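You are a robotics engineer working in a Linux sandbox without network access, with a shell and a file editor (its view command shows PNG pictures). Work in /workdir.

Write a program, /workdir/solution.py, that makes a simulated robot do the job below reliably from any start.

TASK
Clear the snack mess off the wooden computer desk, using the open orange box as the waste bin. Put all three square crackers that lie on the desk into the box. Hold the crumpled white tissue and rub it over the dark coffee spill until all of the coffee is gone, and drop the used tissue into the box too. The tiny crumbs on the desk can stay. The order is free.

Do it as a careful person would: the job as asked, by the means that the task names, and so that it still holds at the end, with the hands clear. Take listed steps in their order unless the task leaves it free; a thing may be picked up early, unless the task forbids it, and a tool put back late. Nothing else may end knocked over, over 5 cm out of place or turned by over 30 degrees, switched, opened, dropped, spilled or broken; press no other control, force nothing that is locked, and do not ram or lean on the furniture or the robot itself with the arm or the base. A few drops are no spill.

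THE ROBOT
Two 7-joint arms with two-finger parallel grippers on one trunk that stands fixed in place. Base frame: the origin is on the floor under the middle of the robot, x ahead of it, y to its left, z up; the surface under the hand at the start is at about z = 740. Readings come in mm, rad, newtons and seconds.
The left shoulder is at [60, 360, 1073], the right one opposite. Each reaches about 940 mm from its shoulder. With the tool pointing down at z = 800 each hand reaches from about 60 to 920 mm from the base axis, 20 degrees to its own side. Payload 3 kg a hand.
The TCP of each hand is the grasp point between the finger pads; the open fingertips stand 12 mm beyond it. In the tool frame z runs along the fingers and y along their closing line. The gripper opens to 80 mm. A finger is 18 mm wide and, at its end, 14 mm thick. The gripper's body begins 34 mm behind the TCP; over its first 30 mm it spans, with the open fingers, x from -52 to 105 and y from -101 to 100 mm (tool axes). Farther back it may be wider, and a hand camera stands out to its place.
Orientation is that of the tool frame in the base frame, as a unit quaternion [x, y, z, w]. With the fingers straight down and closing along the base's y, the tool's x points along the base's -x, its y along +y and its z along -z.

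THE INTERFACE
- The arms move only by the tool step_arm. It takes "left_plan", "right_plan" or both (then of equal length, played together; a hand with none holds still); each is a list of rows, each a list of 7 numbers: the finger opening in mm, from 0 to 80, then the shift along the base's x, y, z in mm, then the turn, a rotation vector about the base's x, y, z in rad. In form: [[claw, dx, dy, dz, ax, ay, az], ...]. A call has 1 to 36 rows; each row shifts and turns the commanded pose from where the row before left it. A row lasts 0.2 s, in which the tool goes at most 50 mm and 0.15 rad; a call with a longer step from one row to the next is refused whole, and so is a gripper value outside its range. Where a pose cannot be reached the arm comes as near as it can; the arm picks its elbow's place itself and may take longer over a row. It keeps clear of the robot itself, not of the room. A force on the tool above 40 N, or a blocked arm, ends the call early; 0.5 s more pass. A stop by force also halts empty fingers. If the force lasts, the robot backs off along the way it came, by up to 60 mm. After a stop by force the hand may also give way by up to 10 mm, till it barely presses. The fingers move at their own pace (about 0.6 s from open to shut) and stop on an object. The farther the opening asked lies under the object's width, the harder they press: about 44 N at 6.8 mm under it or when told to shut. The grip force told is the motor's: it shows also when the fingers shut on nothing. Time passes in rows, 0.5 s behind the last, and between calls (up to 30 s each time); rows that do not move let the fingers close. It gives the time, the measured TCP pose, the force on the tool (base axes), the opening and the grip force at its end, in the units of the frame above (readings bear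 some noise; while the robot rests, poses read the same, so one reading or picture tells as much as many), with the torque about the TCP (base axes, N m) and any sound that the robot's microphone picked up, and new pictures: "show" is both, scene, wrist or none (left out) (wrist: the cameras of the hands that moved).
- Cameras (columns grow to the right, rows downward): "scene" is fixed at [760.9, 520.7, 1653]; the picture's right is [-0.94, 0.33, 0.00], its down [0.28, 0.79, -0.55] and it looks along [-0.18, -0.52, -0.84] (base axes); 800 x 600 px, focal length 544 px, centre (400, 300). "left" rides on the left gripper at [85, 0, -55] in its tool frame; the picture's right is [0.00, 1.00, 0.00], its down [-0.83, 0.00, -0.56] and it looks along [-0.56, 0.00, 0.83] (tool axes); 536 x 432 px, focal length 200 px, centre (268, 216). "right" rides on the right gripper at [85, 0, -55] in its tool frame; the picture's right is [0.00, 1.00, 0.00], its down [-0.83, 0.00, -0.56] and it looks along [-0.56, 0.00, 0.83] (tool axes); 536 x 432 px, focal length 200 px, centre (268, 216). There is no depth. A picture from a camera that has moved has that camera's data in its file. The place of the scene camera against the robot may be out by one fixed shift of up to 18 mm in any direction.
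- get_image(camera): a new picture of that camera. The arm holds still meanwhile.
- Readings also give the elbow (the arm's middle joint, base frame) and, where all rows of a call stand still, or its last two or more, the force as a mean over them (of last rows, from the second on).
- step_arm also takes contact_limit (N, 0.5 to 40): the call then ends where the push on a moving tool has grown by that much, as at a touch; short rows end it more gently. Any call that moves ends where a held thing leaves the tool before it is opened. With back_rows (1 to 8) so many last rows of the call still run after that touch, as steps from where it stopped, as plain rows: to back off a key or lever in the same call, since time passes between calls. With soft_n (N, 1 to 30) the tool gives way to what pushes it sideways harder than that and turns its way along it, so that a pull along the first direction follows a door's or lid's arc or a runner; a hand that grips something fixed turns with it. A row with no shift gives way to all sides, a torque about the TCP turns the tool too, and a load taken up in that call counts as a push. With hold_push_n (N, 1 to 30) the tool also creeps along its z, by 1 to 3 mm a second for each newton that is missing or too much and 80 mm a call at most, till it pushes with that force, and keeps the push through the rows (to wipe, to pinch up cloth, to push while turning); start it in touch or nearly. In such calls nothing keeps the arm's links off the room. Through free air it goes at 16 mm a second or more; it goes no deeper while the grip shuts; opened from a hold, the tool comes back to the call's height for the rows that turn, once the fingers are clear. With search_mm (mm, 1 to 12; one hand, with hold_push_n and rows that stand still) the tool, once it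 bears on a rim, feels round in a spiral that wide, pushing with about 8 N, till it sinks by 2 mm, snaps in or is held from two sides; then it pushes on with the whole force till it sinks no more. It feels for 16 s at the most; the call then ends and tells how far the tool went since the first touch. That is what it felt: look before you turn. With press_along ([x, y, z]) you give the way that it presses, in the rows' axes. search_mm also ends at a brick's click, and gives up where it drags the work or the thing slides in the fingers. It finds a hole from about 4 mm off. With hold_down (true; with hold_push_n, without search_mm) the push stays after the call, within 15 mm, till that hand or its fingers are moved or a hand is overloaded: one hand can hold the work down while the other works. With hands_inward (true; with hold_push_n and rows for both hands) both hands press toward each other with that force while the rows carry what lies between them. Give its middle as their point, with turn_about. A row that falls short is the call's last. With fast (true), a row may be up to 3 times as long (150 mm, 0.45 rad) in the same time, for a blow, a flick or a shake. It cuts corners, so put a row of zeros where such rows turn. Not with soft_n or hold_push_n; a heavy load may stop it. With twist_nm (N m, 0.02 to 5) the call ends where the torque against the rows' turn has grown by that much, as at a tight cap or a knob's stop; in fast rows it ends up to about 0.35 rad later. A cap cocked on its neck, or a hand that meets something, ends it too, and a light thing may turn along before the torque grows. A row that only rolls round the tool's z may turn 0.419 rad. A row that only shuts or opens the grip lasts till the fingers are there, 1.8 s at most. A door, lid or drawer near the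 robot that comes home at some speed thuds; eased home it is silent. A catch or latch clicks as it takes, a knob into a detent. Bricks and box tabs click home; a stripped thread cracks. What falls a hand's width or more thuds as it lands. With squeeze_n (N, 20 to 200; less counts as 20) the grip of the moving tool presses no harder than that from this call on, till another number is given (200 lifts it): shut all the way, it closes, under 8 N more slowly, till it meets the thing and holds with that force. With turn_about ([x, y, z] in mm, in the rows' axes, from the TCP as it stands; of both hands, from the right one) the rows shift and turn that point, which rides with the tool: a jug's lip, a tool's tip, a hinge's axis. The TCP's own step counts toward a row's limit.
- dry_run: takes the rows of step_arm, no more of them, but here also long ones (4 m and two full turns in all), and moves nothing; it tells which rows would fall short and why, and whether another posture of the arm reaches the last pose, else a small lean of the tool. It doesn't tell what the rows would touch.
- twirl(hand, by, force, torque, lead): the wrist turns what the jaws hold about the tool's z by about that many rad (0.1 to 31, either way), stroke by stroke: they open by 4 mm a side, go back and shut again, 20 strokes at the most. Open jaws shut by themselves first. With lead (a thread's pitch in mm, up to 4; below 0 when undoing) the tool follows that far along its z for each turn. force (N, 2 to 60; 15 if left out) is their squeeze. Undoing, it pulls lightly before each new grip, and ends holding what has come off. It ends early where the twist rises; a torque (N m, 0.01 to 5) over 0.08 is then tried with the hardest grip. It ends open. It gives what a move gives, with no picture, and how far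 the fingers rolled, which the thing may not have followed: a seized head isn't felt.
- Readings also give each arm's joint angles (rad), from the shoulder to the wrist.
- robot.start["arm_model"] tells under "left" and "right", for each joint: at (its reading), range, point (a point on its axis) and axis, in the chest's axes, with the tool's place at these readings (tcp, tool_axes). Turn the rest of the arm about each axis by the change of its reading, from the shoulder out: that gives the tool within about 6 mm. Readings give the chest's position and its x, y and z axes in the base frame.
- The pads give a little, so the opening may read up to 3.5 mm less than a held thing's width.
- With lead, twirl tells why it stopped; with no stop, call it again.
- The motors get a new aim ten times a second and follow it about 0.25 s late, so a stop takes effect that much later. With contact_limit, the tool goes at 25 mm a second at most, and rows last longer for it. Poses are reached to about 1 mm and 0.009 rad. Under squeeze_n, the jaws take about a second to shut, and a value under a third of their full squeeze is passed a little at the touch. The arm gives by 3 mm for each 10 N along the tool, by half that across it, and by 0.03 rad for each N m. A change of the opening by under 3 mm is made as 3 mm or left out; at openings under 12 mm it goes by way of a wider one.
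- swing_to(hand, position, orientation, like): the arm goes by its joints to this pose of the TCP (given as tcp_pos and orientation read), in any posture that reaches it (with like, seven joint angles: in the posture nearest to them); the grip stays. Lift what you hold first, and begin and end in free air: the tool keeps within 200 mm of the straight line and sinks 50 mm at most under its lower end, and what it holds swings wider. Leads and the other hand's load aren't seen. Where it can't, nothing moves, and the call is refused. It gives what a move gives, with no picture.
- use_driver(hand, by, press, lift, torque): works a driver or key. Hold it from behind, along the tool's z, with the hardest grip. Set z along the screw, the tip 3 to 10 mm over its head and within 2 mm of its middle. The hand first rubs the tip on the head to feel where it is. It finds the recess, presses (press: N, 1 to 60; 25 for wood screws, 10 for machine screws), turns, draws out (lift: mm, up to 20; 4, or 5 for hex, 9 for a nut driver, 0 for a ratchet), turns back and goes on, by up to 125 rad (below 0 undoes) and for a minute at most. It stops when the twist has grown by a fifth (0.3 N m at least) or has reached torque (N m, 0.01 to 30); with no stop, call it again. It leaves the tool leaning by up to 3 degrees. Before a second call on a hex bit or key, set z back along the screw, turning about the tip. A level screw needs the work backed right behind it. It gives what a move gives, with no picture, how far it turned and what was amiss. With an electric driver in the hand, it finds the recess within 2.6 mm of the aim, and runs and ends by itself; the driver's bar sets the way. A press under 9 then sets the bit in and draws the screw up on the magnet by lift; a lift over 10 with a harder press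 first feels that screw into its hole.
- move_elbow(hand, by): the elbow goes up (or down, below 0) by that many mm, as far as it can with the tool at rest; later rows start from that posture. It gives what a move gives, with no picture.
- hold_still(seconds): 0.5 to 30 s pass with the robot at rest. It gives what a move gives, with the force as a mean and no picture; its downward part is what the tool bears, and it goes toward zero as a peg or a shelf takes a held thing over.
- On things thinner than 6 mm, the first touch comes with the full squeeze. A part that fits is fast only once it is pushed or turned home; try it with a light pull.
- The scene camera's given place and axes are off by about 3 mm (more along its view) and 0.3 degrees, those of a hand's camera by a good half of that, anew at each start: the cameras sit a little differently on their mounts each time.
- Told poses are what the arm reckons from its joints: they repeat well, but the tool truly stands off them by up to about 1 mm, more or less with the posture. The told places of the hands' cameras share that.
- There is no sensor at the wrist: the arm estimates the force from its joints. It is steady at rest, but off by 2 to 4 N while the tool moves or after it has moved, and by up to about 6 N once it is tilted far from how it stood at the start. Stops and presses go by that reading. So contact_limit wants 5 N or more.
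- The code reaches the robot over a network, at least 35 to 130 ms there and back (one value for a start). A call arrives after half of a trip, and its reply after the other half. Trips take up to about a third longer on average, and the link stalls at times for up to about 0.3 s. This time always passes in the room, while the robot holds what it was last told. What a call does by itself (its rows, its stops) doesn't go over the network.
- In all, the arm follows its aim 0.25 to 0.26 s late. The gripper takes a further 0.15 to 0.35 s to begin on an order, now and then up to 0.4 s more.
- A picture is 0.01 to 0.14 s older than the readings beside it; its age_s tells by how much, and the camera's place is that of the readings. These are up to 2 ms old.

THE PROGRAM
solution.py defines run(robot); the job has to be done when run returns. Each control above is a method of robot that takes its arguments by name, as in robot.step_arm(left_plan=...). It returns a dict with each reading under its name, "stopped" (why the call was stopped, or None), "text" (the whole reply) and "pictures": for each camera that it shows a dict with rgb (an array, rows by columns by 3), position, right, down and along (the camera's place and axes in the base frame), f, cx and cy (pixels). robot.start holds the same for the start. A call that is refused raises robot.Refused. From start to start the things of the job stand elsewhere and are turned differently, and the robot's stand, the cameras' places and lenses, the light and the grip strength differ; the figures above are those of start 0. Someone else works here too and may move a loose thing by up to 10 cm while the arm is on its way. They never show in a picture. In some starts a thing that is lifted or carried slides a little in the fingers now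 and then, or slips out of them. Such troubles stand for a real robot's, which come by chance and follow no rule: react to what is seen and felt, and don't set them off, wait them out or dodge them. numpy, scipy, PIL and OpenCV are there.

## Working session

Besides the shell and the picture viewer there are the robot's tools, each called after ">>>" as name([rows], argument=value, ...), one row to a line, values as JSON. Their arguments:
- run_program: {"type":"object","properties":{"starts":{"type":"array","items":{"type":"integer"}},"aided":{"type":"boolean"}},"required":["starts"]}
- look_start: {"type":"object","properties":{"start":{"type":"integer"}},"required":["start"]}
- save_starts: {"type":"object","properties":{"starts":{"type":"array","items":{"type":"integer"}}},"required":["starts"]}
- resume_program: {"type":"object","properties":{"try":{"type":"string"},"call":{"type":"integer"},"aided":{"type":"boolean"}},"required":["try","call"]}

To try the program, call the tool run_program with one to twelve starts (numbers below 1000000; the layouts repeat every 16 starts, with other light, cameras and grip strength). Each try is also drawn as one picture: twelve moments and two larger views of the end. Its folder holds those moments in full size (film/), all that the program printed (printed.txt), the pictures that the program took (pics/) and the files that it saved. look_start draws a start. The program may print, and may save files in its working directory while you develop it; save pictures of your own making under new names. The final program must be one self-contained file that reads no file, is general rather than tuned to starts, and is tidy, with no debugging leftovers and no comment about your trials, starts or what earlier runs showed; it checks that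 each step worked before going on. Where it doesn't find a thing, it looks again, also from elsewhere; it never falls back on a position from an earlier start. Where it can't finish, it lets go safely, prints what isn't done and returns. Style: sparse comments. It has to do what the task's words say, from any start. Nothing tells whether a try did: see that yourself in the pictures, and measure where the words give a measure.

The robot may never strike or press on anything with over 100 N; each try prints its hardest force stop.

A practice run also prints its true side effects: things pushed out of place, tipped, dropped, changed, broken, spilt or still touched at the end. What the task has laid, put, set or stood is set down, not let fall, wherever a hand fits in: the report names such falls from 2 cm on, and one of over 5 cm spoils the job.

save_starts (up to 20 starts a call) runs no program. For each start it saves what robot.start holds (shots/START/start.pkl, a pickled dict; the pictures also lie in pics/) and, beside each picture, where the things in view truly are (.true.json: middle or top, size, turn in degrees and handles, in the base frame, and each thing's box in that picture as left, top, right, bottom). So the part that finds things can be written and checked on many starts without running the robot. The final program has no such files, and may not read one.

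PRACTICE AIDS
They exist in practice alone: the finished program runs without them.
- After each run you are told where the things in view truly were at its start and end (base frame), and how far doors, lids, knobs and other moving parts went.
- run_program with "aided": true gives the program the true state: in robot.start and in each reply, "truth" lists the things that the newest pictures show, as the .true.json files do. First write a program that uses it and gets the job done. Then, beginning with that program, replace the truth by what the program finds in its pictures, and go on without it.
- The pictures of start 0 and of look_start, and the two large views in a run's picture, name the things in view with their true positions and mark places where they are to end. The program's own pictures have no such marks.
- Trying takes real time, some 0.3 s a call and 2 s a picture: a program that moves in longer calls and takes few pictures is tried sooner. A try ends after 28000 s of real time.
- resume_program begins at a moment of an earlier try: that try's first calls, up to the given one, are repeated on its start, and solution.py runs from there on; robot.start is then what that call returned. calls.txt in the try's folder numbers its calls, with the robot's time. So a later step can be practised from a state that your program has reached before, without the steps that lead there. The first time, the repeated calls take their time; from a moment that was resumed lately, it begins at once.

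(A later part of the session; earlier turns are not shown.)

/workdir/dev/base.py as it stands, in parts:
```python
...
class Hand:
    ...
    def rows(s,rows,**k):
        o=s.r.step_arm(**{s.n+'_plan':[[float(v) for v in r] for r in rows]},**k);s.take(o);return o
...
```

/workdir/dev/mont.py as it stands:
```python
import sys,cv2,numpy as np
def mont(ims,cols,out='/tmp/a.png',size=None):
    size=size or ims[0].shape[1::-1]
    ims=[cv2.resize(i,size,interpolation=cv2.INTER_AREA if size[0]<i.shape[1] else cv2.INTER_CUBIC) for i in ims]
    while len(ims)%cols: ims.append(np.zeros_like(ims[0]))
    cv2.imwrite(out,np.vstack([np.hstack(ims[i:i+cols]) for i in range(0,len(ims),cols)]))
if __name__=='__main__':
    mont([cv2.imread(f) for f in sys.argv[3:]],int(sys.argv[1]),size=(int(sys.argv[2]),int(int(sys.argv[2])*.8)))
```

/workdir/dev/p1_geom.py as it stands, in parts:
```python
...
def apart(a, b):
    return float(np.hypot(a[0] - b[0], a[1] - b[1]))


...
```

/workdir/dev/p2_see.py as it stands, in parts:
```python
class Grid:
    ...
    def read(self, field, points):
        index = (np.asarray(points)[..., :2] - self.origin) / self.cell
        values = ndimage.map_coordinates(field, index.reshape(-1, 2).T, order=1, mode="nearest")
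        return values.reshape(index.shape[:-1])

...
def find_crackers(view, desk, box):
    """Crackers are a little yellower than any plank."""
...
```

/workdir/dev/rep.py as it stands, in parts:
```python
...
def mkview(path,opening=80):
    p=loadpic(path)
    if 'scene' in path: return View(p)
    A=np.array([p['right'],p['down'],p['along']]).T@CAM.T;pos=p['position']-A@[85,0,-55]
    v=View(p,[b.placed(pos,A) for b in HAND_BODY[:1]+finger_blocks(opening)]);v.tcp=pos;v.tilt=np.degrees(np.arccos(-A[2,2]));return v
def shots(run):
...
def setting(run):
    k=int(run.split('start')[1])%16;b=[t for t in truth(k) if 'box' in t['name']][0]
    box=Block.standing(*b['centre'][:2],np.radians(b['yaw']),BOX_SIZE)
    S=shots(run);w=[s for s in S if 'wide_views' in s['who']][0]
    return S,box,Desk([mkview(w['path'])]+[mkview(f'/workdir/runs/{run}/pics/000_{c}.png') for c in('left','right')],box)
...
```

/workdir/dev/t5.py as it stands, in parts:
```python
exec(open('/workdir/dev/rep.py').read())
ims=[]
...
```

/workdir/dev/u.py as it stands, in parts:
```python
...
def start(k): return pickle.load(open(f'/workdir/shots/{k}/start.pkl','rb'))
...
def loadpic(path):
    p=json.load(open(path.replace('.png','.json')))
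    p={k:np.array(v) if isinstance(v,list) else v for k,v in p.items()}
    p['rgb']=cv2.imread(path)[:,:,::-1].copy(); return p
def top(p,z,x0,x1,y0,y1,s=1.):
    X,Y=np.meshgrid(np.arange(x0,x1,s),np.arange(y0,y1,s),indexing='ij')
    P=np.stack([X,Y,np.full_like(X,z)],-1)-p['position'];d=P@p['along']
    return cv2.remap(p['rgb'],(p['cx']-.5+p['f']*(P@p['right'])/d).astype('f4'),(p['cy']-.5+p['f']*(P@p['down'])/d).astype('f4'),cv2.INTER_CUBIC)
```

```bash
cd /workdir; grep -n -i "crash\|left the tool" runs/007_start10/log.txt | cut -c1-400; sed -n 1,400p runs/007_start10/log.txt | grep -n "" | sed -n 1,5p | cut -c1-200; cat runs/007_start10/calls.txt | head -5; cat dev/base.py; nproc
```

```text
197:131 t186.2 L [704.6, 49.9, 765.6] o 27.1 0.1 f [0.1, 0.1, 0.5] q [0.58, 0.87, -0.14, 1.73, -0.08, 0.21, 0.44] feel<move_cracker<clear_crackers STOP stopped in row 1 (left hand): the held thing left the tool; the commanded pose is now the measured one heard: crash
1:1 t3.1 R [755.4, -198.1, 990.6] o 80.0 0.1 f [-0.2, 0.6, 0.2] q [0.29, 0.6, -0.08, 1.42, 0.05, 1.13, 1.78] move<travel<look_at_box<survey 
2:2 get_image right view<look_at_box<survey
3:    TRUTH [('crac', [860.0, 38.0, 744.0], 109.0), ('shoe', [755.0, -200.0, 798.0], 0.0), ('crac', [622.0, 31.0, 744.0], -171.0), ('crac', [874.0, 169.0, 744.0], -98.0), ('crum', [716.0, 332.0, 745.0
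4:    find_box None
5:3 t4.2 R [762.5, -204.4, 991.1] o 80.0 0.1 f [-0.2, 1.1, -0.2] q [0.28, 0.61, -0.08, 1.39, 0.05, 1.14, 1.76] move<travel<look_at_box<survey 
1 3.1 s step_arm
2 3.2 s get_image
3 4.2 s step_arm
4 4.3 s get_image
5 5.5 s step_arm
import numpy as np, cv2
from scipy.spatial.transform import Rotation as Rot
R0=np.diag([-1.,1.,-1.])
def orient(yaw,lean=(0,0)):
    # lean: horizontal direction in which the fingers point, length = angle
    return Rot.from_rotvec([lean[1],-lean[0],0]).as_matrix()@Rot.from_rotvec([0,0,yaw]).as_matrix()@R0
class Hand:
    def __init__(s,robot,name):
        s.r=robot;s.n=name;s.yaw=0.;s.lean=np.zeros(2);s.claw=80.;s.take(robot.start)
    def take(s,o):
        s.o=o;n=s.n
        s.pos=np.array(o[n+'_tcp_pos']);s.R=Rot.from_quat(o[n+'_orientation']).as_matrix()
        s.f=np.array(o[n+'_contact_force']);s.open=o[n+'_opening']
    def log(s,t=''):
        o=s.o;print(t,s.n,'t',o['clock'],s.pos,'f',s.f,'open',s.open,o[s.n+'_grip_force'],'stop',o['stopped'],'q',o[s.n+'_joint angles'])
    def rows(s,rows,**k):
        o=s.r.step_arm(**{s.n+'_plan':[[float(v) for v in r] for r in rows]},**k);s.take(o);return o
    def go(s,pos=None,yaw=None,lean=None,claw=None,step=40,**k):
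        pos=s.pos if pos is None else np.array(pos,float);yaw=s.yaw if yaw is None else yaw
        lean=s.lean if lean is None else np.array(lean,float)
        if claw is not None:s.claw=claw
        n=int(max(np.linalg.norm(pos-s.pos)/step,(abs(yaw-s.yaw)+np.linalg.norm(lean-s.lean))/.13))+1
        rows=[];Rp=s.R
        for i in range(1,n+1):
            t=i/n;R=orient(s.yaw+t*(yaw-s.yaw),s.lean+t*(lean-s.lean))
            rows.append([s.claw,*((pos-s.pos)/n),*Rot.from_matrix(R@Rp.T).as_rotvec()]);Rp=R
        for i in range(0,n,36):o=s.rows(rows[i:i+36],**k)
        s.yaw=yaw;s.lean=lean
        return o
    def pic(s): return s.r.get_image(camera=s.n)['pictures'][s.n]
def thing(o,name): return [t for t in o['truth'] if t['name']==name]
2
```

```bash
cd /workdir; sed -n 176,203p runs/007_start10/log.txt | sed -E 's/ q \[[^]]*\]//' | cut -c1-230; sed -n 120,134p runs/007_start10/calls.txt; echo; for r in 007_start0 007_start7 007_start15 007_start10; do echo $r; grep -E "o 4[0-9]\.[0-9] " runs/$r/log.txt | sed -E 's/ q \[[^]]*\]//; s/ f \[[^]]*\]//' | cut -c1-100; done | awk '{print}' | head -90
```

```text
116 t168.8 L [874.9, 167.4, 804.8] o 66.5 0.1 f [0.9, -0.3, -0.6] grip<recover<clear_crackers 
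117 t170.0 L [873.9, 167.9, 895.2] o 66.5 0.1 f [0.4, 0.1, -0.5] move<rise<recover<clear_crackers 
118 t170.9 R [519.6, -398.9, 1020.0] o 66.5 0.1 f [-0.4, 0.8, 0.3] grip<recover<clear_crackers 
119 t172.7 L [670.1, 219.9, 1020.5] o 66.5 0.0 f [-0.3, 1.0, -2.1] move<travel<wide_views<clear_crackers 
120 get_image left view<wide_views<clear_crackers
    TRUTH [('crac', [791.0, -174.0, 748.0], 180.0), ('shoe', [755.0, -200.0, 798.0], 0.0), ('crac', [720.0, -169.0, 748.0], -180.0), ('crac', [874.0, 169.0, 744.0], -98.0), ('crum', [716.0, 332.0, 745.0], None)]
    find_crackers [(874.2, 169.9, -7)]
121 t175.0 L [874.4, 170.0, 898.1] o 66.5 0.1 f [-1.3, -0.7, 1.0] move<travel<pick_cracker<move_cracker<clear_crackers 
122 get_image left view<pick_cracker<move_cracker<clear_crackers
    TRUTH [('crac', [791.0, -174.0, 748.0], 180.0), ('shoe', [755.0, -200.0, 798.0], 0.0), ('crac', [720.0, -169.0, 748.0], -180.0), ('crac', [874.0, 169.0, 744.0], -98.0), ('crum', [716.0, 332.0, 745.0], None)]
    find_crackers [(874.5, 167.1, 81)]
123 t176.8 L [874.5, 167.0, 803.4] o 66.5 0.0 f [1.0, 0.4, 0.1] move<pick_cracker<move_cracker<clear_crackers 
124 get_image left view<pick_cracker<move_cracker<clear_crackers
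    TRUTH [('crac', [791.0, -174.0, 748.0], 180.0), ('shoe', [755.0, -200.0, 798.0], 0.0), ('crac', [720.0, -169.0, 748.0], -180.0), ('crac', [874.0, 169.0, 744.0], -98.0), ('crum', [716.0, 332.0, 745.0], None)]
    find_crackers [(874.6, 167.5, 81)]
125 t178.3 L [874.0, 167.7, 767.8] o 66.5 0.1 f [0.9, -0.2, -1.5] move<pick_cracker<move_cracker<clear_crackers 
126 t179.8 L [874.9, 167.6, 754.5] o 66.5 0.2 f [-3.5, -0.1, 4.3] feel<pick_cracker<move_cracker<clear_crackers STOP stopped in row 1 (left hand): the force on the tool changed by as much as was asked; the commanded pose now lies 
127 t180.6 L [874.4, 166.6, 755.5] o 66.5 0.1 f [1.0, -0.9, -1.8] move<pick_cracker<move_cracker<clear_crackers 
128 t182.7 L [874.4, 167.1, 755.5] o 43.5 17.1 f [0.0, -0.3, -1.0] grip<pick_cracker<move_cracker<clear_crackers 
129 t183.5 L [874.3, 167.3, 769.3] o 43.5 17.4 f [-0.3, 0.4, -1.3] move<move_cracker<clear_crackers 
130 t185.6 L [704.7, 50.0, 769.5] o 43.0 16.0 f [-0.2, 1.4, -0.4] move<move_cracker<clear_crackers 
131 t186.2 L [704.6, 49.9, 765.6] o 27.1 0.1 f [0.1, 0.1, 0.5] feel<move_cracker<clear_crackers STOP stopped in row 1 (left hand): the held thing left the tool; the commanded pose is now the measured one heard: crash
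132 t186.9 L [704.6, 49.8, 767.2] o 6.4 0.1 f [0.0, -0.2, -0.1] move<feel<move_cracker<clear_crackers 
133 t188.7 L [704.7, 49.8, 767.3] o 66.5 0.1 f [-0.1, -0.4, 0.1] grip<recover<clear_crackers 
134 t190.1 L [704.5, 50.5, 896.0] o 66.5 0.0 f [-0.5, -0.3, -0.6] move<rise<recover<clear_crackers 
135 t191.0 R [519.6, -398.9, 1020.0] o 66.5 0.0 f [0.2, 0.4, 0.6] grip<recover<clear_crackers 
136 t192.6 L [669.6, 219.2, 1020.2] o 66.5 0.1 f [-0.5, -0.1, -0.2] move<travel<wide_views<clear_crackers 
137 get_image left view<wide_views<clear_crackers
120 172.8 s get_image
121 175.0 s step_arm
122 175.0 s get_image
123 176.8 s step_arm
124 176.8 s get_image
125 178.3 s step_arm
126 179.8 s step_arm
127 180.6 s step_arm
128 182.7 s step_arm
129 183.5 s step_arm
130 185.6 s step_arm
131 186.2 s step_arm
132 186.9 s step_arm
133 188.7 s step_arm
134 190.1 s step_arm

007_start0
15 t22.3 R [721.8, 34.7, 754.3] o 43.3 16.7 grip<pick_cracker<move_cracker<clear_crackers 
16 t23.8 R [721.6, 34.3, 896.2] o 43.3 16.9 move<rise<travel<lower_into_box<move_cracker<clear_crack
17 t25.8 R [709.9, -238.2, 955.1] o 43.3 17.0 move<travel<lower_into_box<move_cracker<clear_crackers
19 t26.9 R [709.0, -239.3, 896.8] o 43.3 16.9 move<lower_into_box<move_cracker<clear_crackers 
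20 t32.9 R [709.5, -239.3, 760.3] o 43.3 17.3 feel<lower_into_box<move_cracker<clear_crackers 
31 t48.9 L [810.9, 89.5, 754.4] o 43.3 17.5 grip<pick_cracker<move_cracker<clear_crackers 
32 t49.7 L [810.8, 89.5, 768.1] o 43.3 16.9 move<move_cracker<clear_crackers 
33 t51.2 L [710.8, 34.5, 769.4] o 43.3 16.8 move<move_cracker<clear_crackers 
34 t52.4 L [711.5, 35.5, 754.5] o 43.3 16.7 feel<move_cracker<clear_crackers 
46 t70.9 R [712.2, 35.1, 753.4] o 43.3 16.8 grip<pick_cracker<move_cracker<clear_crackers 
47 t72.6 R [711.5, 34.7, 895.4] o 43.3 17.3 move<rise<travel<lower_into_box<move_cracker<clear_crack
48 t74.5 R [703.9, -185.4, 956.4] o 43.3 17.2 move<travel<lower_into_box<move_cracker<clear_crackers
50 t75.7 R [707.7, -186.8, 896.9] o 43.3 16.5 move<lower_into_box<move_cracker<clear_crackers 
51 t81.8 R [708.2, -187.5, 757.7] o 43.3 16.9 feel<lower_into_box<move_cracker<clear_crackers 
62 t97.8 L [862.6, 252.6, 755.0] o 43.3 17.3 grip<pick_cracker<move_cracker<clear_crackers 
63 t98.6 L [862.6, 252.7, 768.1] o 43.3 16.9 move<move_cracker<clear_crackers 
64 t101.1 L [651.0, 124.5, 769.6] o 43.3 16.4 move<move_cracker<clear_crackers 
65 t102.2 L [651.6, 125.7, 755.5] o 43.3 16.8 feel<move_cracker<clear_crackers 
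77 t118.7 R [650.2, 123.5, 753.0] o 43.3 17.0 grip<pick_cracker<move_cracker<clear_crackers 
78 t120.3 R [649.9, 123.0, 896.5] o 43.3 16.7 move<rise<travel<lower_into_box<move_cracker<clear_cra
79 t123.0 R [780.2, -179.6, 955.6] o 43.3 17.1 move<travel<lower_into_box<move_cracker<clear_cracker
81 t124.1 R [778.1, -181.4, 896.2] o 43.3 16.8 move<lower_into_box<move_cracker<clear_crackers 
82 t130.2 R [779.4, -181.3, 758.2] o 43.3 16.8 feel<lower_into_box<move_cracker<clear_crackers 
007_start7
15 t24.1 R [738.6, 16.3, 754.0] o 43.4 16.8 grip<pick_cracker<move_cracker<clear_crackers 
16 t25.7 R [737.8, 16.4, 895.8] o 43.4 16.8 move<rise<travel<lower_into_box<move_cracker<clear_crack
17 t29.4 R [775.0, -172.2, 957.5] o 43.4 16.9 move<travel<lower_into_box<move_cracker<clear_crackers
19 t30.6 R [774.6, -172.3, 895.6] o 43.4 16.4 move<lower_into_box<move_cracker<clear_crackers 
20 t36.4 R [774.9, -171.5, 763.3] o 43.4 16.5 feel<lower_into_box<move_cracker<clear_crackers 
30 t48.9 R [661.5, 15.7, 754.7] o 43.4 16.6 grip<pick_cracker<move_cracker<clear_crackers 
31 t50.4 R [662.0, 15.5, 896.7] o 43.4 16.9 move<rise<travel<lower_into_box<move_cracker<clear_crack
32 t52.8 R [702.9, -165.2, 954.9] o 43.4 16.7 move<travel<lower_into_box<move_cracker<clear_crackers
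34 t54.7 R [703.0, -168.6, 896.7] o 43.4 17.0 move<lower_into_box<move_cracker<clear_crackers 
35 t60.5 R [702.6, -166.7, 765.9] o 43.4 17.0 feel<lower_into_box<move_cracker<clear_crackers 
007_start15
007_start10
35 t48.4 R [682.0, -44.3, 756.3] o 43.5 17.7 grip<pick_cracker<move_cracker<clear_crackers 
36 t49.2 R [682.5, -44.9, 769.7] o 43.5 17.2 move<move_cracker<clear_crackers 
37 t50.4 R [658.5, 5.8, 771.2] o 43.5 18.0 move<move_cracker<clear_crackers 
38 t51.9 R [659.1, 4.8, 755.9] o 43.5 17.5 feel<move_cracker<clear_crackers STOP stopped in row 1 (r
48 t64.4 R [659.3, 5.6, 755.2] o 43.5 17.3 grip<pick_cracker<move_cracker<clear_crackers 
49 t66.0 R [659.4, 5.0, 895.9] o 43.5 18.0 move<rise<travel<lower_into_box<move_cracker<clear_cracke
50 t67.5 R [720.5, -172.4, 957.0] o 43.5 17.5 move<travel<lower_into_box<move_cracker<clear_crackers
52 t68.7 R [756.2, -202.1, 990.6] o 43.5 17.6 move<travel<look_at_box<lower_into_box<move_cracker<cl
54 t69.7 R [756.7, -197.1, 991.3] o 43.5 17.6 move<travel<look_at_box<lower_into_box<move_cracker<cl
56 t71.1 R [718.1, -172.5, 894.9] o 43.0 21.0 move<lower_into_box<move_cracker<clear_crackers 
57 t76.8 R [719.8, -171.6, 768.9] o 43.0 20.5 feel<lower_into_box<move_cracker<clear_crackers 
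76 t108.7 L [855.6, 36.0, 755.9] o 43.5 17.2 grip<pick_cracker<move_cracker<clear_crackers 
77 t109.5 L [855.6, 36.4, 769.8] o 43.5 17.1 move<move_cracker<clear_crackers 
78 t111.2 L [704.1, 35.0, 770.1] o 43.5 17.1 move<move_cracker<clear_crackers 
79 t112.4 L [703.8, 34.7, 756.0] o 43.5 17.4 feel<move_cracker<clear_crackers 
91 t132.4 R [714.0, 35.7, 753.1] o 43.5 17.9 grip<pick_cracker<move_cracker<clear_crackers 
92 t134.1 R [713.5, 34.9, 896.9] o 43.5 17.7 move<rise<travel<lower_into_box<move_cracker<clear_crac
93 t137.1 R [790.3, -171.4, 955.9] o 43.5 17.5 move<travel<lower_into_box<move_cracker<clear_cracker
95 t138.2 R [754.8, -198.8, 990.3] o 43.5 17.7 move<travel<look_at_box<lower_into_box<move_cracker<c
98 t139.9 R [791.9, -172.6, 896.7] o 43.5 17.3 move<lower_into_box<move_cracker<clear_crackers 
99 t146.1 R [790.6, -172.4, 757.8] o 43.5 17.3 feel<lower_into_box<move_cracker<clear_crackers 
128 t182.7 L [874.4, 167.1, 755.5] o 43.5 17.1 grip<pick_cracker<move_cracker<clear_crackers 
129 t183.5 L [874.3, 167.3, 769.3] o 43.5 17.4 move<move_cracker<clear_crackers 
130 t185.6 L [704.7, 50.0, 769.5] o 43.0 16.0 move<move_cracker<clear_crackers 
```

```bash
cd /workdir; cat > dev/e4.py <<'EOF'
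def run(robot):
    h=Hand(robot,'left');h.claw=0.
    print(robot.start['text'][:900])
    def show(t):
        o=robot.get_image(camera='left')
        print(t,[(c['name'],c['centre'],{k:v for k,v in c.items() if k not in('name','centre','box')}) for c in o['truth'] if 'crack' in c['name'] and c['centre'][1]>-60])
    show('a')
    for i in range(3):
        o=h.rows([[0,0,0,0,0,0,0]]);print(o['clock'],h.pos,h.open,o['left_grip_force'],o['stopped'])
    show('b')
    for i in range(7):
        o=h.rows([[0,0,0,-2,0,0,0]],contact_limit=6);print(o['clock'],h.pos,h.f,h.open,o['left_grip_force'],o['stopped'])
    show('c')
EOF
cat dev/base.py dev/e4.py > solution.py
```

```text
(no output)
```

>>> resume_program(try="007_start10", call=130, aided=true)

```text
start 10: the program ran to its end; ended at 193 s after 13 calls; force stops 0; side effects: cracker broken; picture: runs/008_start10/film.png
truly, at the start (base frame, mm): cracker middle [860.0, 38.0, 744.0], turned 109.0 degrees; shoe box middle [755.0, -200.0, 798.0], turned 0.0 degrees; cracker middle [622.0, 31.0, 744.0], turned -171.0 degrees; cracker middle [874.0, 169.0, 744.0], turned -98.0 degrees; crumpled tissue middle [716.0, 332.0, 745.0], its own corners [[599.0, 301.0, 742.0], [775.0, 228.0, 741.0], [835.0, 364.0, 740.0], [656.0, 436.0, 747.0]], 98% lying open
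truly, at the end (base frame, mm): cracker middle [791.0, -174.0, 748.0], turned 180.0 degrees; shoe box middle [755.0, -200.0, 798.0], turned 0.0 degrees; cracker middle [720.0, -169.0, 748.0], turned -180.0 degrees; cracker middle [5050.0, 5750.0, -59996.0], turned -98.0 degrees; crumpled tissue middle [716.0, 332.0, 745.0], its own corners [[599.0, 301.0, 742.0], [775.0, 228.0, 741.0], [835.0, 364.0, 740.0], [656.0, 436.0, 747.0]], 98% lying open; white laptop lid middle [745.0, -490.0, 754.0], turned to -0.0 degrees (shut 0.0, open 110.0); monitor power key middle [1042.0, -83.0, 806.0], slid to -0.0 (shut 0.0, open 2.0); white laptop middle [750.0, -490.0, 745.0], turned 180.0 degrees; tied charging lead middle [1086.0, -50.0, 751.0], turned 86.0 degrees; black vape middle [934.0, 372.0, 784.0], turned -10.0 degrees; monitor middle [1059.0, 188.0, 943.0], turned -88.0 degrees
truly, parts that move: monitor power key slides from 0 (shut) to 2 (open) mm: -0 at the start, -0 to -0 on the way, -0 at the end; white laptop lid turns from 0 (shut) to 110 (open) degrees: -0 at the start, -0 to -0 on the way, -0 at the end
clock: 185.6
left_tcp_pos: [704.7, 49.8, 769.6]
left_orientation: [0.072, 0.982, -0.014, 0.177]
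left_contact_force: [-0.2, 1.4, -0.4]
left_torque: [-0.01, 0.07, -0.22]
left_opening: 43.0
left_grip_force: 16.6
left_joint angles: [0.579, 0.859, -0.14, 1.737, -0.075, 0.218, 0.431]
left_elbow: [311.1, 208.9, 1218.2]
right_tcp_pos: [519.7, -399.1, 1020.0]
right_orientation: [-0.003, 1.0, -0.001, -0.001]
right_contact_force: [0.1, -0.2, 0.3]
right_torque: [0.1, -0.09, -0.11]
right_opening: 66.5
right_grip_force: 0.1
right_joint angles: [-0.326, -0.197, 0.237, 2.428, 0.058, 0.909, -0.133]
right_elbow: [81.9, -347.0, 1399.0]
left joints allow a turn about the tool's z of: [4.712, -2.269]
chest position: [0.1, -0.1, 1073.1]
chest axes: [[1.0, 0.0, 0.0], [0.0, 1.0, 0.0], [0.0, 0.0, 1.0]]
a [('cracker', [703.0, 49.0, 753.0], {'size': [44.0, 44.0, 8.0], 'yaw': -98.0, 'tilt': 1, 'foot_top_z': [749.0, 758.0]})]
186.1 [704.5  50.  770.1] 30.8 0.1 stopped in row 1 (left hand): the held thing left the tool; the commanded pose is now the measured one
186.9 [704.5  50.  770.1] 12.2 0.1 None
187.7 [704.5  50.  770.1] 0.0 3.9 None
b [('cracker', [5050.0, 5750.0, -59996.0], {'size': [44.0, 44.0, 8.0], 'yaw': -98.0, 'tilt': 1, 'foot_top_z': [-60000.0, -59991.0]})]
188.5 [704.7  49.8 768.2] [-0.1 -0.1  0.3] 0.0 4.1 None
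189.3 [704.7  50.  766.3] [ 0.7 -0.2 -0.3] 0.0 4.1 None
190.0 [704.9  50.  764.1] [ 0.7  0.  -0.1] 0.0 3.9 None
190.8 [704.5  50.1 761.9] [ 1.6 -0.6  0.2] 0.0 4.1 None
191.6 [704.5  49.8 760. ] [ 1.  -0.3 -0.8] 0.0 4.6 None
192.3 [704.8  50.1 758.1] [ 0.   0.3 -0.1] 0.0 4.1 None
193.1 [704.6  50.  756. ] [ 0.1  1.  -0.6] 0.0 4.2 None
c [('cracker', [5050.0, 5750.0, -59996.0], {'size': [44.0, 44.0, 8.0], 'yaw': -98.0, 'tilt': 1, 'foot_top_z': [-60000.0, -59991.0]})]
```

```bash
cd /workdir; cat > dev/e4.py <<'EOF'
def run(robot):
    h=Hand(robot,'left');h.claw=0.
    def show(o):
        print(o['clock'],h.pos,h.open,o['left_grip_force'],h.f,(o['stopped'] or '')[:60],[(c['centre'],c['yaw'],c.get('tilt'),c.get('foot_top_z')) for c in o['truth'] if 'crack' in c['name'] and c['centre'][1]>-60])
    show(h.rows([[0,0,0,14,0,0,0]],show='wrist'))
    for i in range(7):
        show(h.rows([[0,-24.3,-16.8,0,0,0,0]],show='wrist'))
    for i in range(4):
        show(h.rows([[0,0,0,0,0,0,0]],show='wrist'))
EOF
cat dev/base.py dev/e4.py > solution.py
```

```text
(no output)
```

>>> resume_program(try="007_start10", call=128, aided=true)

```text
start 10: the program ran to its end; ended at 194 s after 12 calls; force stops 0; side effects: cracker broken; picture: runs/009_start10/film.png
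truly, at the start (base frame, mm): cracker middle [860.0, 38.0, 744.0], turned 109.0 degrees; shoe box middle [755.0, -200.0, 798.0], turned 0.0 degrees; cracker middle [622.0, 31.0, 744.0], turned -171.0 degrees; cracker middle [874.0, 169.0, 744.0], turned -98.0 degrees; crumpled tissue middle [716.0, 332.0, 745.0], its own corners [[599.0, 301.0, 742.0], [775.0, 228.0, 741.0], [835.0, 364.0, 740.0], [656.0, 436.0, 747.0]], 98% lying open
truly, at the end (base frame, mm): cracker middle [791.0, -174.0, 748.0], turned 180.0 degrees; shoe box middle [755.0, -200.0, 798.0], turned 0.0 degrees; cracker middle [720.0, -169.0, 748.0], turned -180.0 degrees; cracker middle [5050.0, 5750.0, -59996.0], turned -99.0 degrees; crumpled tissue middle [716.0, 332.0, 745.0], its own corners [[599.0, 301.0, 742.0], [775.0, 228.0, 741.0], [835.0, 364.0, 740.0], [656.0, 436.0, 747.0]], 98% lying open; white laptop lid middle [745.0, -490.0, 754.0], turned to -0.0 degrees (shut 0.0, open 110.0); monitor power key middle [1042.0, -83.0, 806.0], slid to -0.0 (shut 0.0, open 2.0); white laptop middle [750.0, -490.0, 745.0], turned 180.0 degrees; tied charging lead middle [1086.0, -50.0, 751.0], turned 86.0 degrees; black vape middle [934.0, 372.0, 784.0], turned -10.0 degrees; monitor middle [1059.0, 188.0, 943.0], turned -88.0 degrees
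truly, parts that move: monitor power key slides from 0 (shut) to 2 (open) mm: -0 at the start, -0 to -0 on the way, -0 at the end; white laptop lid turns from 0 (shut) to 110 (open) degrees: -0 at the start, -0 to -0 on the way, -0 at the end
183.6 [874.4 167.2 769.8] 43.5 17.1 [ 0.5  0.2 -1.1]  [([874.0, 167.0, 759.0], -99.0, 0, [754.0, 763.0])]
184.6 [849.7 150.4 769.8] 43.5 17.2 [0.2 0.3 0.6]  [([849.0, 150.0, 759.0], -99.0, 0, [754.0, 763.0])]
185.4 [826.1 134.5 769.5] 43.5 17.8 [ 0.   1.1 -1.1]  [([825.0, 134.0, 758.0], -99.0, 0, [754.0, 763.0])]
186.3 [801.5 116.9 769.9] 43.5 17.8 [-0.2 -0.1  0. ]  [([801.0, 117.0, 759.0], -99.0, 0, [754.0, 763.0])]
187.2 [777.4 100.1 770.2] 43.5 17.5 [ 0.  -1.1 -0.8]  [([777.0, 100.0, 759.0], -99.0, 0, [755.0, 763.0])]
188.1 [753.1  83.1 769.8] 43.5 17.7 [ 0.   0.9 -1.8]  [([752.0, 83.0, 759.0], -99.0, 0, [754.0, 763.0])]
189.8 [728.4  66.4 769.6] 22.1 0.1 [0.9 0.2 0.9] stopped in row 1 (left hand): the held thing left the tool;  [([5050.0, 5750.0, -59996.0], -99.0, 2, [-60001.0, -59991.0])]
190.5 [704.4  51.1 769.3] 0.2 0.0 [ 1.  -0.1 -0.7]  [([5050.0, 5750.0, -59996.0], -99.0, 2, [-60001.0, -59991.0])]
191.3 [704.   50.1 769.3] 0.0 5.7 [-0.1 -0.2 -1.1]  [([5050.0, 5750.0, -59996.0], -99.0, 2, [-60001.0, -59991.0])]
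192.1 [704.1  50.1 769.3] 0.0 5.6 [-0.3 -0.1 -1.1]  [([5050.0, 5750.0, -59996.0], -99.0, 2, [-60001.0, -59991.0])]
192.8 [704.   50.1 769.3] 0.0 5.5 [-0.1  0.  -1. ]  [([5050.0, 5750.0, -59996.0], -99.0, 2, [-60001.0, -59991.0])]
193.6 [704.   50.1 769.3] 0.0 6.0 [-0.1  0.  -1.3]  [([5050.0, 5750.0, -59996.0], -99.0, 2, [-60001.0, -59991.0])]
```

```bash
cd /workdir; cat > dev/e4.py <<'EOF'
def run(robot):
    h=Hand(robot,'left');h.claw=0.
    def show(o):
        print(o['clock'],h.pos,h.open,o['left_grip_force'],h.f,(o['stopped'] or '')[:60],[(c['centre'],c['yaw'],c.get('tilt'),c.get('foot_top_z')) for c in o['truth'] if 'crack' in c['name'] and c['centre'][1]>-60])
    C=42
    show(h.rows([[C,0,0,0,0,0,0]]*2,show='wrist'))
    show(h.rows([[C,0,0,14,0,0,0]],show='wrist'))
    show(h.rows([[C,-24.3,-16.8,0,0,0,0]]*5,show='wrist'))
    for i in range(5):
        show(h.rows([[C,-12,-8,0,0,0,0]],show='wrist'))
    for i in range(3):
        show(h.rows([[C,0,0,0,0,0,0]],show='wrist'))
    for i in range(6):
        show(h.rows([[C,(-1)**i*20,(-1)**i*20,0,0,0,0]]*5,show='wrist'))
EOF
cat dev/base.py dev/e4.py > solution.py
```

```text
(no output)
```

>>> resume_program(try="007_start10", call=128, aided=true)

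```text
start 10: the program ran to its end; ended at 202 s after 17 calls; force stops 0; side effects: cracker is still touched; picture: runs/010_start10/film.png
truly, at the start (base frame, mm): cracker middle [860.0, 38.0, 744.0], turned 109.0 degrees; shoe box middle [755.0, -200.0, 798.0], turned 0.0 degrees; cracker middle [622.0, 31.0, 744.0], turned -171.0 degrees; cracker middle [874.0, 169.0, 744.0], turned -98.0 degrees; crumpled tissue middle [716.0, 332.0, 745.0], its own corners [[599.0, 301.0, 742.0], [775.0, 228.0, 741.0], [835.0, 364.0, 740.0], [656.0, 436.0, 747.0]], 98% lying open
truly, at the end (base frame, mm): cracker middle [791.0, -174.0, 748.0], turned 180.0 degrees; shoe box middle [755.0, -200.0, 798.0], turned 0.0 degrees; cracker middle [720.0, -169.0, 748.0], turned -180.0 degrees; cracker middle [693.0, 44.0, 759.0], turned -99.0 degrees; crumpled tissue middle [716.0, 332.0, 745.0], its own corners [[599.0, 301.0, 742.0], [775.0, 228.0, 741.0], [835.0, 364.0, 740.0], [656.0, 436.0, 747.0]], 98% lying open; white laptop lid middle [745.0, -490.0, 754.0], turned to -0.0 degrees (shut 0.0, open 110.0); white laptop middle [750.0, -490.0, 745.0], turned 180.0 degrees; monitor power key middle [1042.0, -83.0, 806.0], slid to -0.0 (shut 0.0, open 2.0); tied charging lead middle [1086.0, -50.0, 751.0], turned 86.0 degrees; black vape middle [934.0, 372.0, 784.0], turned -10.0 degrees; monitor middle [1059.0, 188.0, 943.0], turned -88.0 degrees
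truly, parts that move: monitor power key slides from 0 (shut) to 2 (open) mm: -0 at the start, -0 to -0 on the way, -0 at the end; white laptop lid turns from 0 (shut) to 110 (open) degrees: -0 at the start, -0 to -0 on the way, -0 at the end
183.7 [874.3 167.1 755.6] 43.7 7.9 [-0.1 -0.1 -1.1]  [([874.0, 167.0, 744.0], -99.0, 0, [740.0, 749.0])]
184.5 [874.3 167.4 769.7] 43.7 8.3 [-0.1  0.4  0.5]  [([874.0, 167.0, 759.0], -99.0, 0, [754.0, 763.0])]
186.1 [753.   84.1 770.1] 43.7 8.0 [ 0.2 -0.4 -0.4]  [([752.0, 84.0, 759.0], -99.0, 0, [755.0, 763.0])]
187.0 [741.1  74.9 769.9] 43.7 8.3 [-0.3 -0.3 -0.3]  [([740.0, 75.0, 759.0], -99.0, 0, [754.0, 763.0])]
187.9 [729.1  67.7 770.1] 43.7 7.8 [ 0.2  1.1 -0.8]  [([728.0, 67.0, 759.0], -99.0, 0, [755.0, 763.0])]
188.7 [717.2  59.7 769.7] 43.7 8.4 [ 0.3  0.6 -1.5]  [([716.0, 60.0, 758.0], -99.0, 0, [754.0, 763.0])]
189.4 [705.2  51.5 769.7] 43.7 8.1 [ 1.5 -0.7  0.8]  [([704.0, 52.0, 758.0], -99.0, 0, [754.0, 763.0])]
190.2 [693.1  43.6 769.3] 43.7 8.3 [ 0.4 -1.3 -0.3]  [([692.0, 43.0, 758.0], -99.0, 0, [754.0, 763.0])]
191.0 [692.8  43.2 769.5] 43.7 7.9 [ 0.3 -1.2 -0.8]  [([692.0, 43.0, 759.0], -99.0, 0, [754.0, 763.0])]
191.8 [692.8  43.2 769.4] 43.7 8.5 [ 0.2 -1.  -0.7]  [([692.0, 43.0, 758.0], -99.0, 0, [754.0, 763.0])]
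192.5 [692.8  43.2 769.5] 43.7 8.6 [ 0.2 -1.  -0.9]  [([692.0, 43.0, 758.0], -99.0, 0, [754.0, 763.0])]
194.1 [793.  143.1 769.4] 43.7 8.4 [ 0.  -0.2 -0.7]  [([792.0, 143.0, 758.0], -99.0, 0, [754.0, 763.0])]
195.8 [692.7  43.  770.2] 43.7 7.8 [-0.3  0.6  0.3]  [([692.0, 43.0, 759.0], -99.0, 0, [755.0, 763.0])]
197.4 [792.8 143.  769.7] 43.7 8.0 [0.1 0.1 0.4]  [([792.0, 143.0, 758.0], -99.0, 0, [754.0, 763.0])]
199.0 [692.6  43.6 769.4] 43.7 8.4 [-0.8 -1.  -0.7]  [([692.0, 44.0, 758.0], -99.0, 0, [754.0, 763.0])]
200.6 [792.5 142.5 769.7] 43.7 8.6 [-0.7  0.  -0.5]  [([792.0, 143.0, 758.0], -99.0, 0, [754.0, 763.0])]
202.1 [693.6  44.  769.6] 43.7 8.1 [-0.7  1.   0. ]  [([693.0, 44.0, 759.0], -99.0, 0, [754.0, 763.0])]
```

```bash
cd /workdir; cat > dev/e4.py <<'EOF'
def run(robot):
    h=Hand(robot,'left');h.claw=0.
    def show(o,t=''):
        print(t,o['clock'],h.pos,h.open,o['left_grip_force'],(o['stopped'] or '')[:60])
    for n in (22,24,26,28,30,33,36,40,45,50,60,80,200):
        show(h.rows([[0,0,0,0,0,0,0]]*2,squeeze_n=n),n)
        if h.open<35:break
EOF
cat dev/base.py dev/e4.py > solution.py
```

```text
(no output)
```

>>> resume_program(try="007_start10", call=128)

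```text
start 10: the program ran to its end; ended at 184 s after 1 calls; force stops 0; side effects: cracker broken; picture: runs/011_start10/film.png
truly, at the start (base frame, mm): cracker middle [860.0, 38.0, 744.0], turned 109.0 degrees; shoe box middle [755.0, -200.0, 798.0], turned 0.0 degrees; cracker middle [622.0, 31.0, 744.0], turned -171.0 degrees; cracker middle [874.0, 169.0, 744.0], turned -98.0 degrees; crumpled tissue middle [716.0, 332.0, 745.0], its own corners [[599.0, 301.0, 742.0], [775.0, 228.0, 741.0], [835.0, 364.0, 740.0], [656.0, 436.0, 747.0]], 98% lying open
truly, at the end (base frame, mm): cracker middle [791.0, -174.0, 748.0], turned 180.0 degrees; shoe box middle [755.0, -200.0, 798.0], turned 0.0 degrees; cracker middle [720.0, -169.0, 748.0], turned -180.0 degrees; cracker middle [5050.0, 5750.0, -59996.0], turned -99.0 degrees; crumpled tissue middle [716.0, 332.0, 745.0], its own corners [[599.0, 301.0, 742.0], [775.0, 228.0, 741.0], [835.0, 364.0, 740.0], [656.0, 436.0, 747.0]], 98% lying open; monitor middle [1059.0, 188.0, 943.0], turned -88.0 degrees; tied charging lead middle [1086.0, -50.0, 751.0], turned 86.0 degrees; monitor power key middle [1042.0, -83.0, 806.0], slid to -0.0 (shut 0.0, open 2.0); white laptop lid middle [745.0, -490.0, 754.0], turned to -0.0 degrees (shut 0.0, open 110.0); monitor cord middle [1177.0, -36.0, 767.0]; white laptop middle [750.0, -490.0, 745.0], turned 180.0 degrees; small grey cup middle [1095.0, -200.0, 765.0], turned 0.0 degrees
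truly, parts that move: monitor power key slides from 0 (shut) to 2 (open) mm: -0 at the start, -0 to -0 on the way, -0 at the end; white laptop lid turns from 0 (shut) to 110 (open) degrees: -0 at the start, -0 to -0 on the way, -0 at the end
22 183.5 [874.4 167.1 755.6] 31.5 0.1 stopped in row 2 (left hand): the held thing left the tool;
```

```bash
cd /workdir; cat > dev/e4.py <<'EOF'
def run(robot):
    h=Hand(robot,'left');h.claw=0.
    def show(o,t=''):
        print(t,o['clock'],h.open,o['left_grip_force'],(o['stopped'] or '')[:60])
    for c in (44,43.5,43,42.5,42,42,41.5,41,40,39,38,36):
        h.rows([[60,0,0,0,0,0,0]]);a=h.open
        show(h.rows([[c,0,0,0,0,0,0]]*2,squeeze_n=20),(c,a))
        show(h.rows([[c,0,0,0,0,0,0]]*2),'   ')
        if h.open<41:break
EOF
cat dev/base.py dev/e4.py > solution.py
```

```text
(no output)
```

>>> resume_program(try="007_start10", call=128)

```text
start 10: the program ran to its end; ended at 231 s after 36 calls; force stops 0; side effects: cracker is still touched; picture: runs/012_start10/film.png
truly, at the start (base frame, mm): cracker middle [860.0, 38.0, 744.0], turned 109.0 degrees; shoe box middle [755.0, -200.0, 798.0], turned 0.0 degrees; cracker middle [622.0, 31.0, 744.0], turned -171.0 degrees; cracker middle [874.0, 169.0, 744.0], turned -98.0 degrees; crumpled tissue middle [716.0, 332.0, 745.0], its own corners [[599.0, 301.0, 742.0], [775.0, 228.0, 741.0], [835.0, 364.0, 740.0], [656.0, 436.0, 747.0]], 98% lying open
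truly, at the end (base frame, mm): cracker middle [791.0, -174.0, 748.0], turned 180.0 degrees; shoe box middle [755.0, -200.0, 798.0], turned 0.0 degrees; cracker middle [720.0, -169.0, 748.0], turned -180.0 degrees; cracker middle [874.0, 167.0, 744.0], turned -99.0 degrees; crumpled tissue middle [716.0, 332.0, 745.0], its own corners [[599.0, 301.0, 742.0], [775.0, 228.0, 741.0], [835.0, 364.0, 740.0], [656.0, 436.0, 747.0]], 98% lying open; monitor middle [1059.0, 188.0, 943.0], turned -88.0 degrees; tied charging lead middle [1086.0, -50.0, 751.0], turned 86.0 degrees; monitor power key middle [1042.0, -83.0, 806.0], slid to -0.0 (shut 0.0, open 2.0); white laptop lid middle [745.0, -490.0, 754.0], turned to -0.0 degrees (shut 0.0, open 110.0); monitor cord middle [1177.0, -36.0, 767.0]; white laptop middle [750.0, -490.0, 745.0], turned 180.0 degrees; small grey cup middle [1095.0, -200.0, 765.0], turned 0.0 degrees
truly, parts that move: monitor power key slides from 0 (shut) to 2 (open) mm: -0 at the start, -0 to -0 on the way, -0 at the end; white laptop lid turns from 0 (shut) to 110 (open) degrees: -0 at the start, -0 to -0 on the way, -0 at the end
(44, 60.5) 185.3 45.3 0.1 
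    186.2 45.3 0.0 
(43.5, 60.5) 189.6 43.7 5.1 
    190.6 43.7 5.6 
(43, 59.8) 194.0 43.7 6.4 
    194.9 43.7 7.2 
(42.5, 59.8) 198.5 43.7 7.6 
    199.4 43.7 7.1 
(42, 59.8) 202.2 43.7 10.9 
    203.1 43.7 10.9 
(42, 59.6) 206.2 43.7 7.7 
    207.2 43.7 7.5 
(41.5, 59.8) 209.9 43.7 10.1 
    210.9 43.7 10.1 
(41, 59.6) 213.8 43.5 13.9 
    214.8 43.5 13.6 
(40, 60.5) 217.9 43.5 17.4 
    218.9 43.5 17.1 
(39, 60.5) 222.2 43.5 17.7 
    223.2 43.5 17.6 
(38, 60.5) 225.9 43.5 17.3 
    226.9 43.5 17.6 
(36, 60.5) 229.8 43.5 18.3 
    230.8 43.5 17.2
```

```bash
cd /workdir; cat > /tmp/t.py <<'EOF'
exec(open('/workdir/dev/rep.py').read())
ims=[]
for run in ('007_start0','007_start7','007_start10','007_start15','004_start0'):
    try: S,box,desk=setting(run)
    except Exception as e: print(run,e);continue
    n=0
    for s in S:
        if 'pick_cracker' not in s['who']: continue
        v=mkview(s['path'],s['op'])
        if v.tcp[2]>830: continue
        T=[t for t in s['truth'] if t[0]=='crac' and t[1][2]<746 and t[1][0]<2000]
        if not T: continue
        t=min(T,key=lambda t:apart(t[1],v.tcp))
        f=find_crackers(v,desk,box)
        ok=any(apart(b.centre,t[1])<4 for b in f)
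        if n>=7 and (run!='007_start10' or ok): continue
        n+=1
        print(len(ims),run,s['n'],s['cam'],v.tcp,round(v.tilt),t[1:],ok)
        p=loadpic(s['path']);x,y=t[1][:2]
        im=top(p,748,x-50,x+50,y-50,y+50,.5)[:,:,::-1].copy()
        cv2.putText(im,f"{len(ims)} {'ok' if ok else 'NO'}",(3,14),0,.5,(0,0,255),1);ims.append(im)
mont(ims,8,size=(190,190))
EOF
python3 /tmp/t.py | cut -c1-120
```

```text
0 007_start0 11 right [723.12  33.96 806.67] 5 ([724.0, 36.0, 744.0], 141.0) True
1 007_start0 27 left [813.05  88.95 803.22] 10 ([810.0, 91.0, 744.0], -141.0) True
2 007_start0 42 right [710.67  33.59 804.44] 0 ([710.0, 37.0, 744.0], -140.0) True
3 007_start0 58 left [864.2  251.74 803.66] 15 ([861.0, 253.0, 744.0], 98.0) True
4 007_start0 73 right [648.6  123.85 805.46] 0 ([650.0, 125.0, 744.0], 97.0) True
5 007_start7 11 right [737.83  17.08 804.55] 10 ([738.0, 18.0, 744.0], 64.0) True
6 007_start7 26 right [662.43  17.01 805.09] 15 ([660.0, 16.0, 744.0], 4.0) True
7 007_start7 42 left [838.87 204.12 804.53] 10 ([837.0, 206.0, 744.0], -126.0) False
8 007_start7 51 left [838.74 204.45 803.15] 10 ([837.0, 206.0, 744.0], -126.0) False
9 007_start7 60 left [839.13 203.7  804.05] 10 ([837.0, 206.0, 744.0], -126.0) False
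10 007_start7 69 left [838.94 203.31 804.82] 10 ([837.0, 206.0, 744.0], -126.0) False
11 007_start7 78 left [838.03 204.23 804.67] 10 ([837.0, 206.0, 744.0], -126.0) False<string>:11: RuntimeWarning: invalid value encountered in arccos
Traceback (most recent call last):
  File "/tmp/t.py", line 18, in <module>
    print(len(ims),run,s['n'],s['cam'],v.tcp,round(v.tilt),t[1:],ok)
                                             ~~~~~^^^^^^^^
ValueError: cannot convert float NaN to integer
```

View /tmp/a.png

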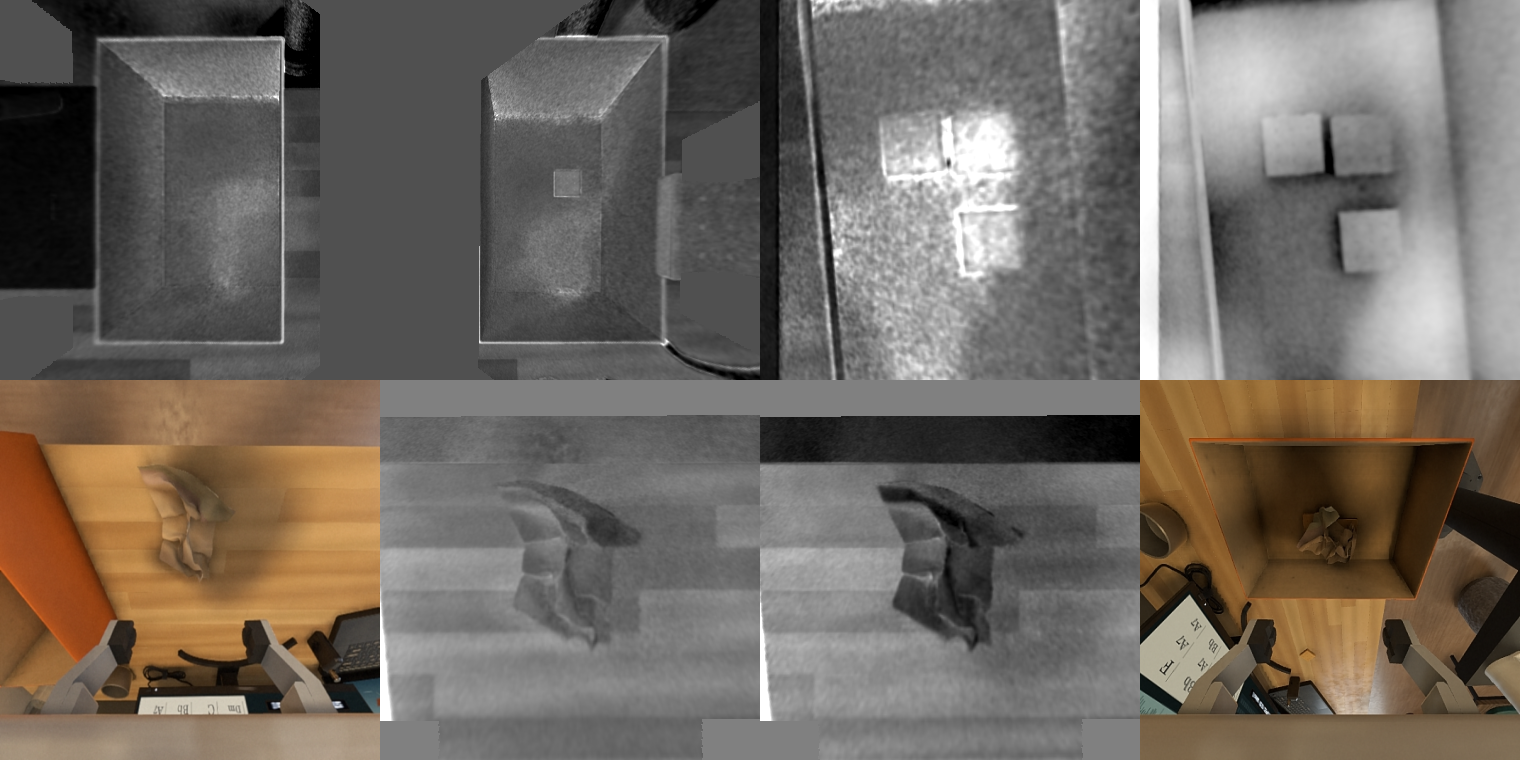

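```bash
cd /workdir; sed -i 's/np.arccos(-A\[2,2\])/np.arccos(np.clip(-A[2,2],-1,1))/' dev/rep.py; python3 /tmp/t.py | cut -c1-120 | tail -n +13 | awk '{print $1,$2,$3,$4,$8,$NF}' | tr '\n' ';'
```

```text
12 007_start10 14 right 0 True;13 007_start10 31 right ] True;14 007_start10 44 right 15 True;15 007_start10 64 left 20 False;16 007_start10 72 left 40 True;17 007_start10 87 right 1 True;18 007_start10 106 left ] False;19 007_start10 115 left 20 False;004_start0 [Errno 2] No directory: '/workdir/runs/004_start0/log.txt';
```

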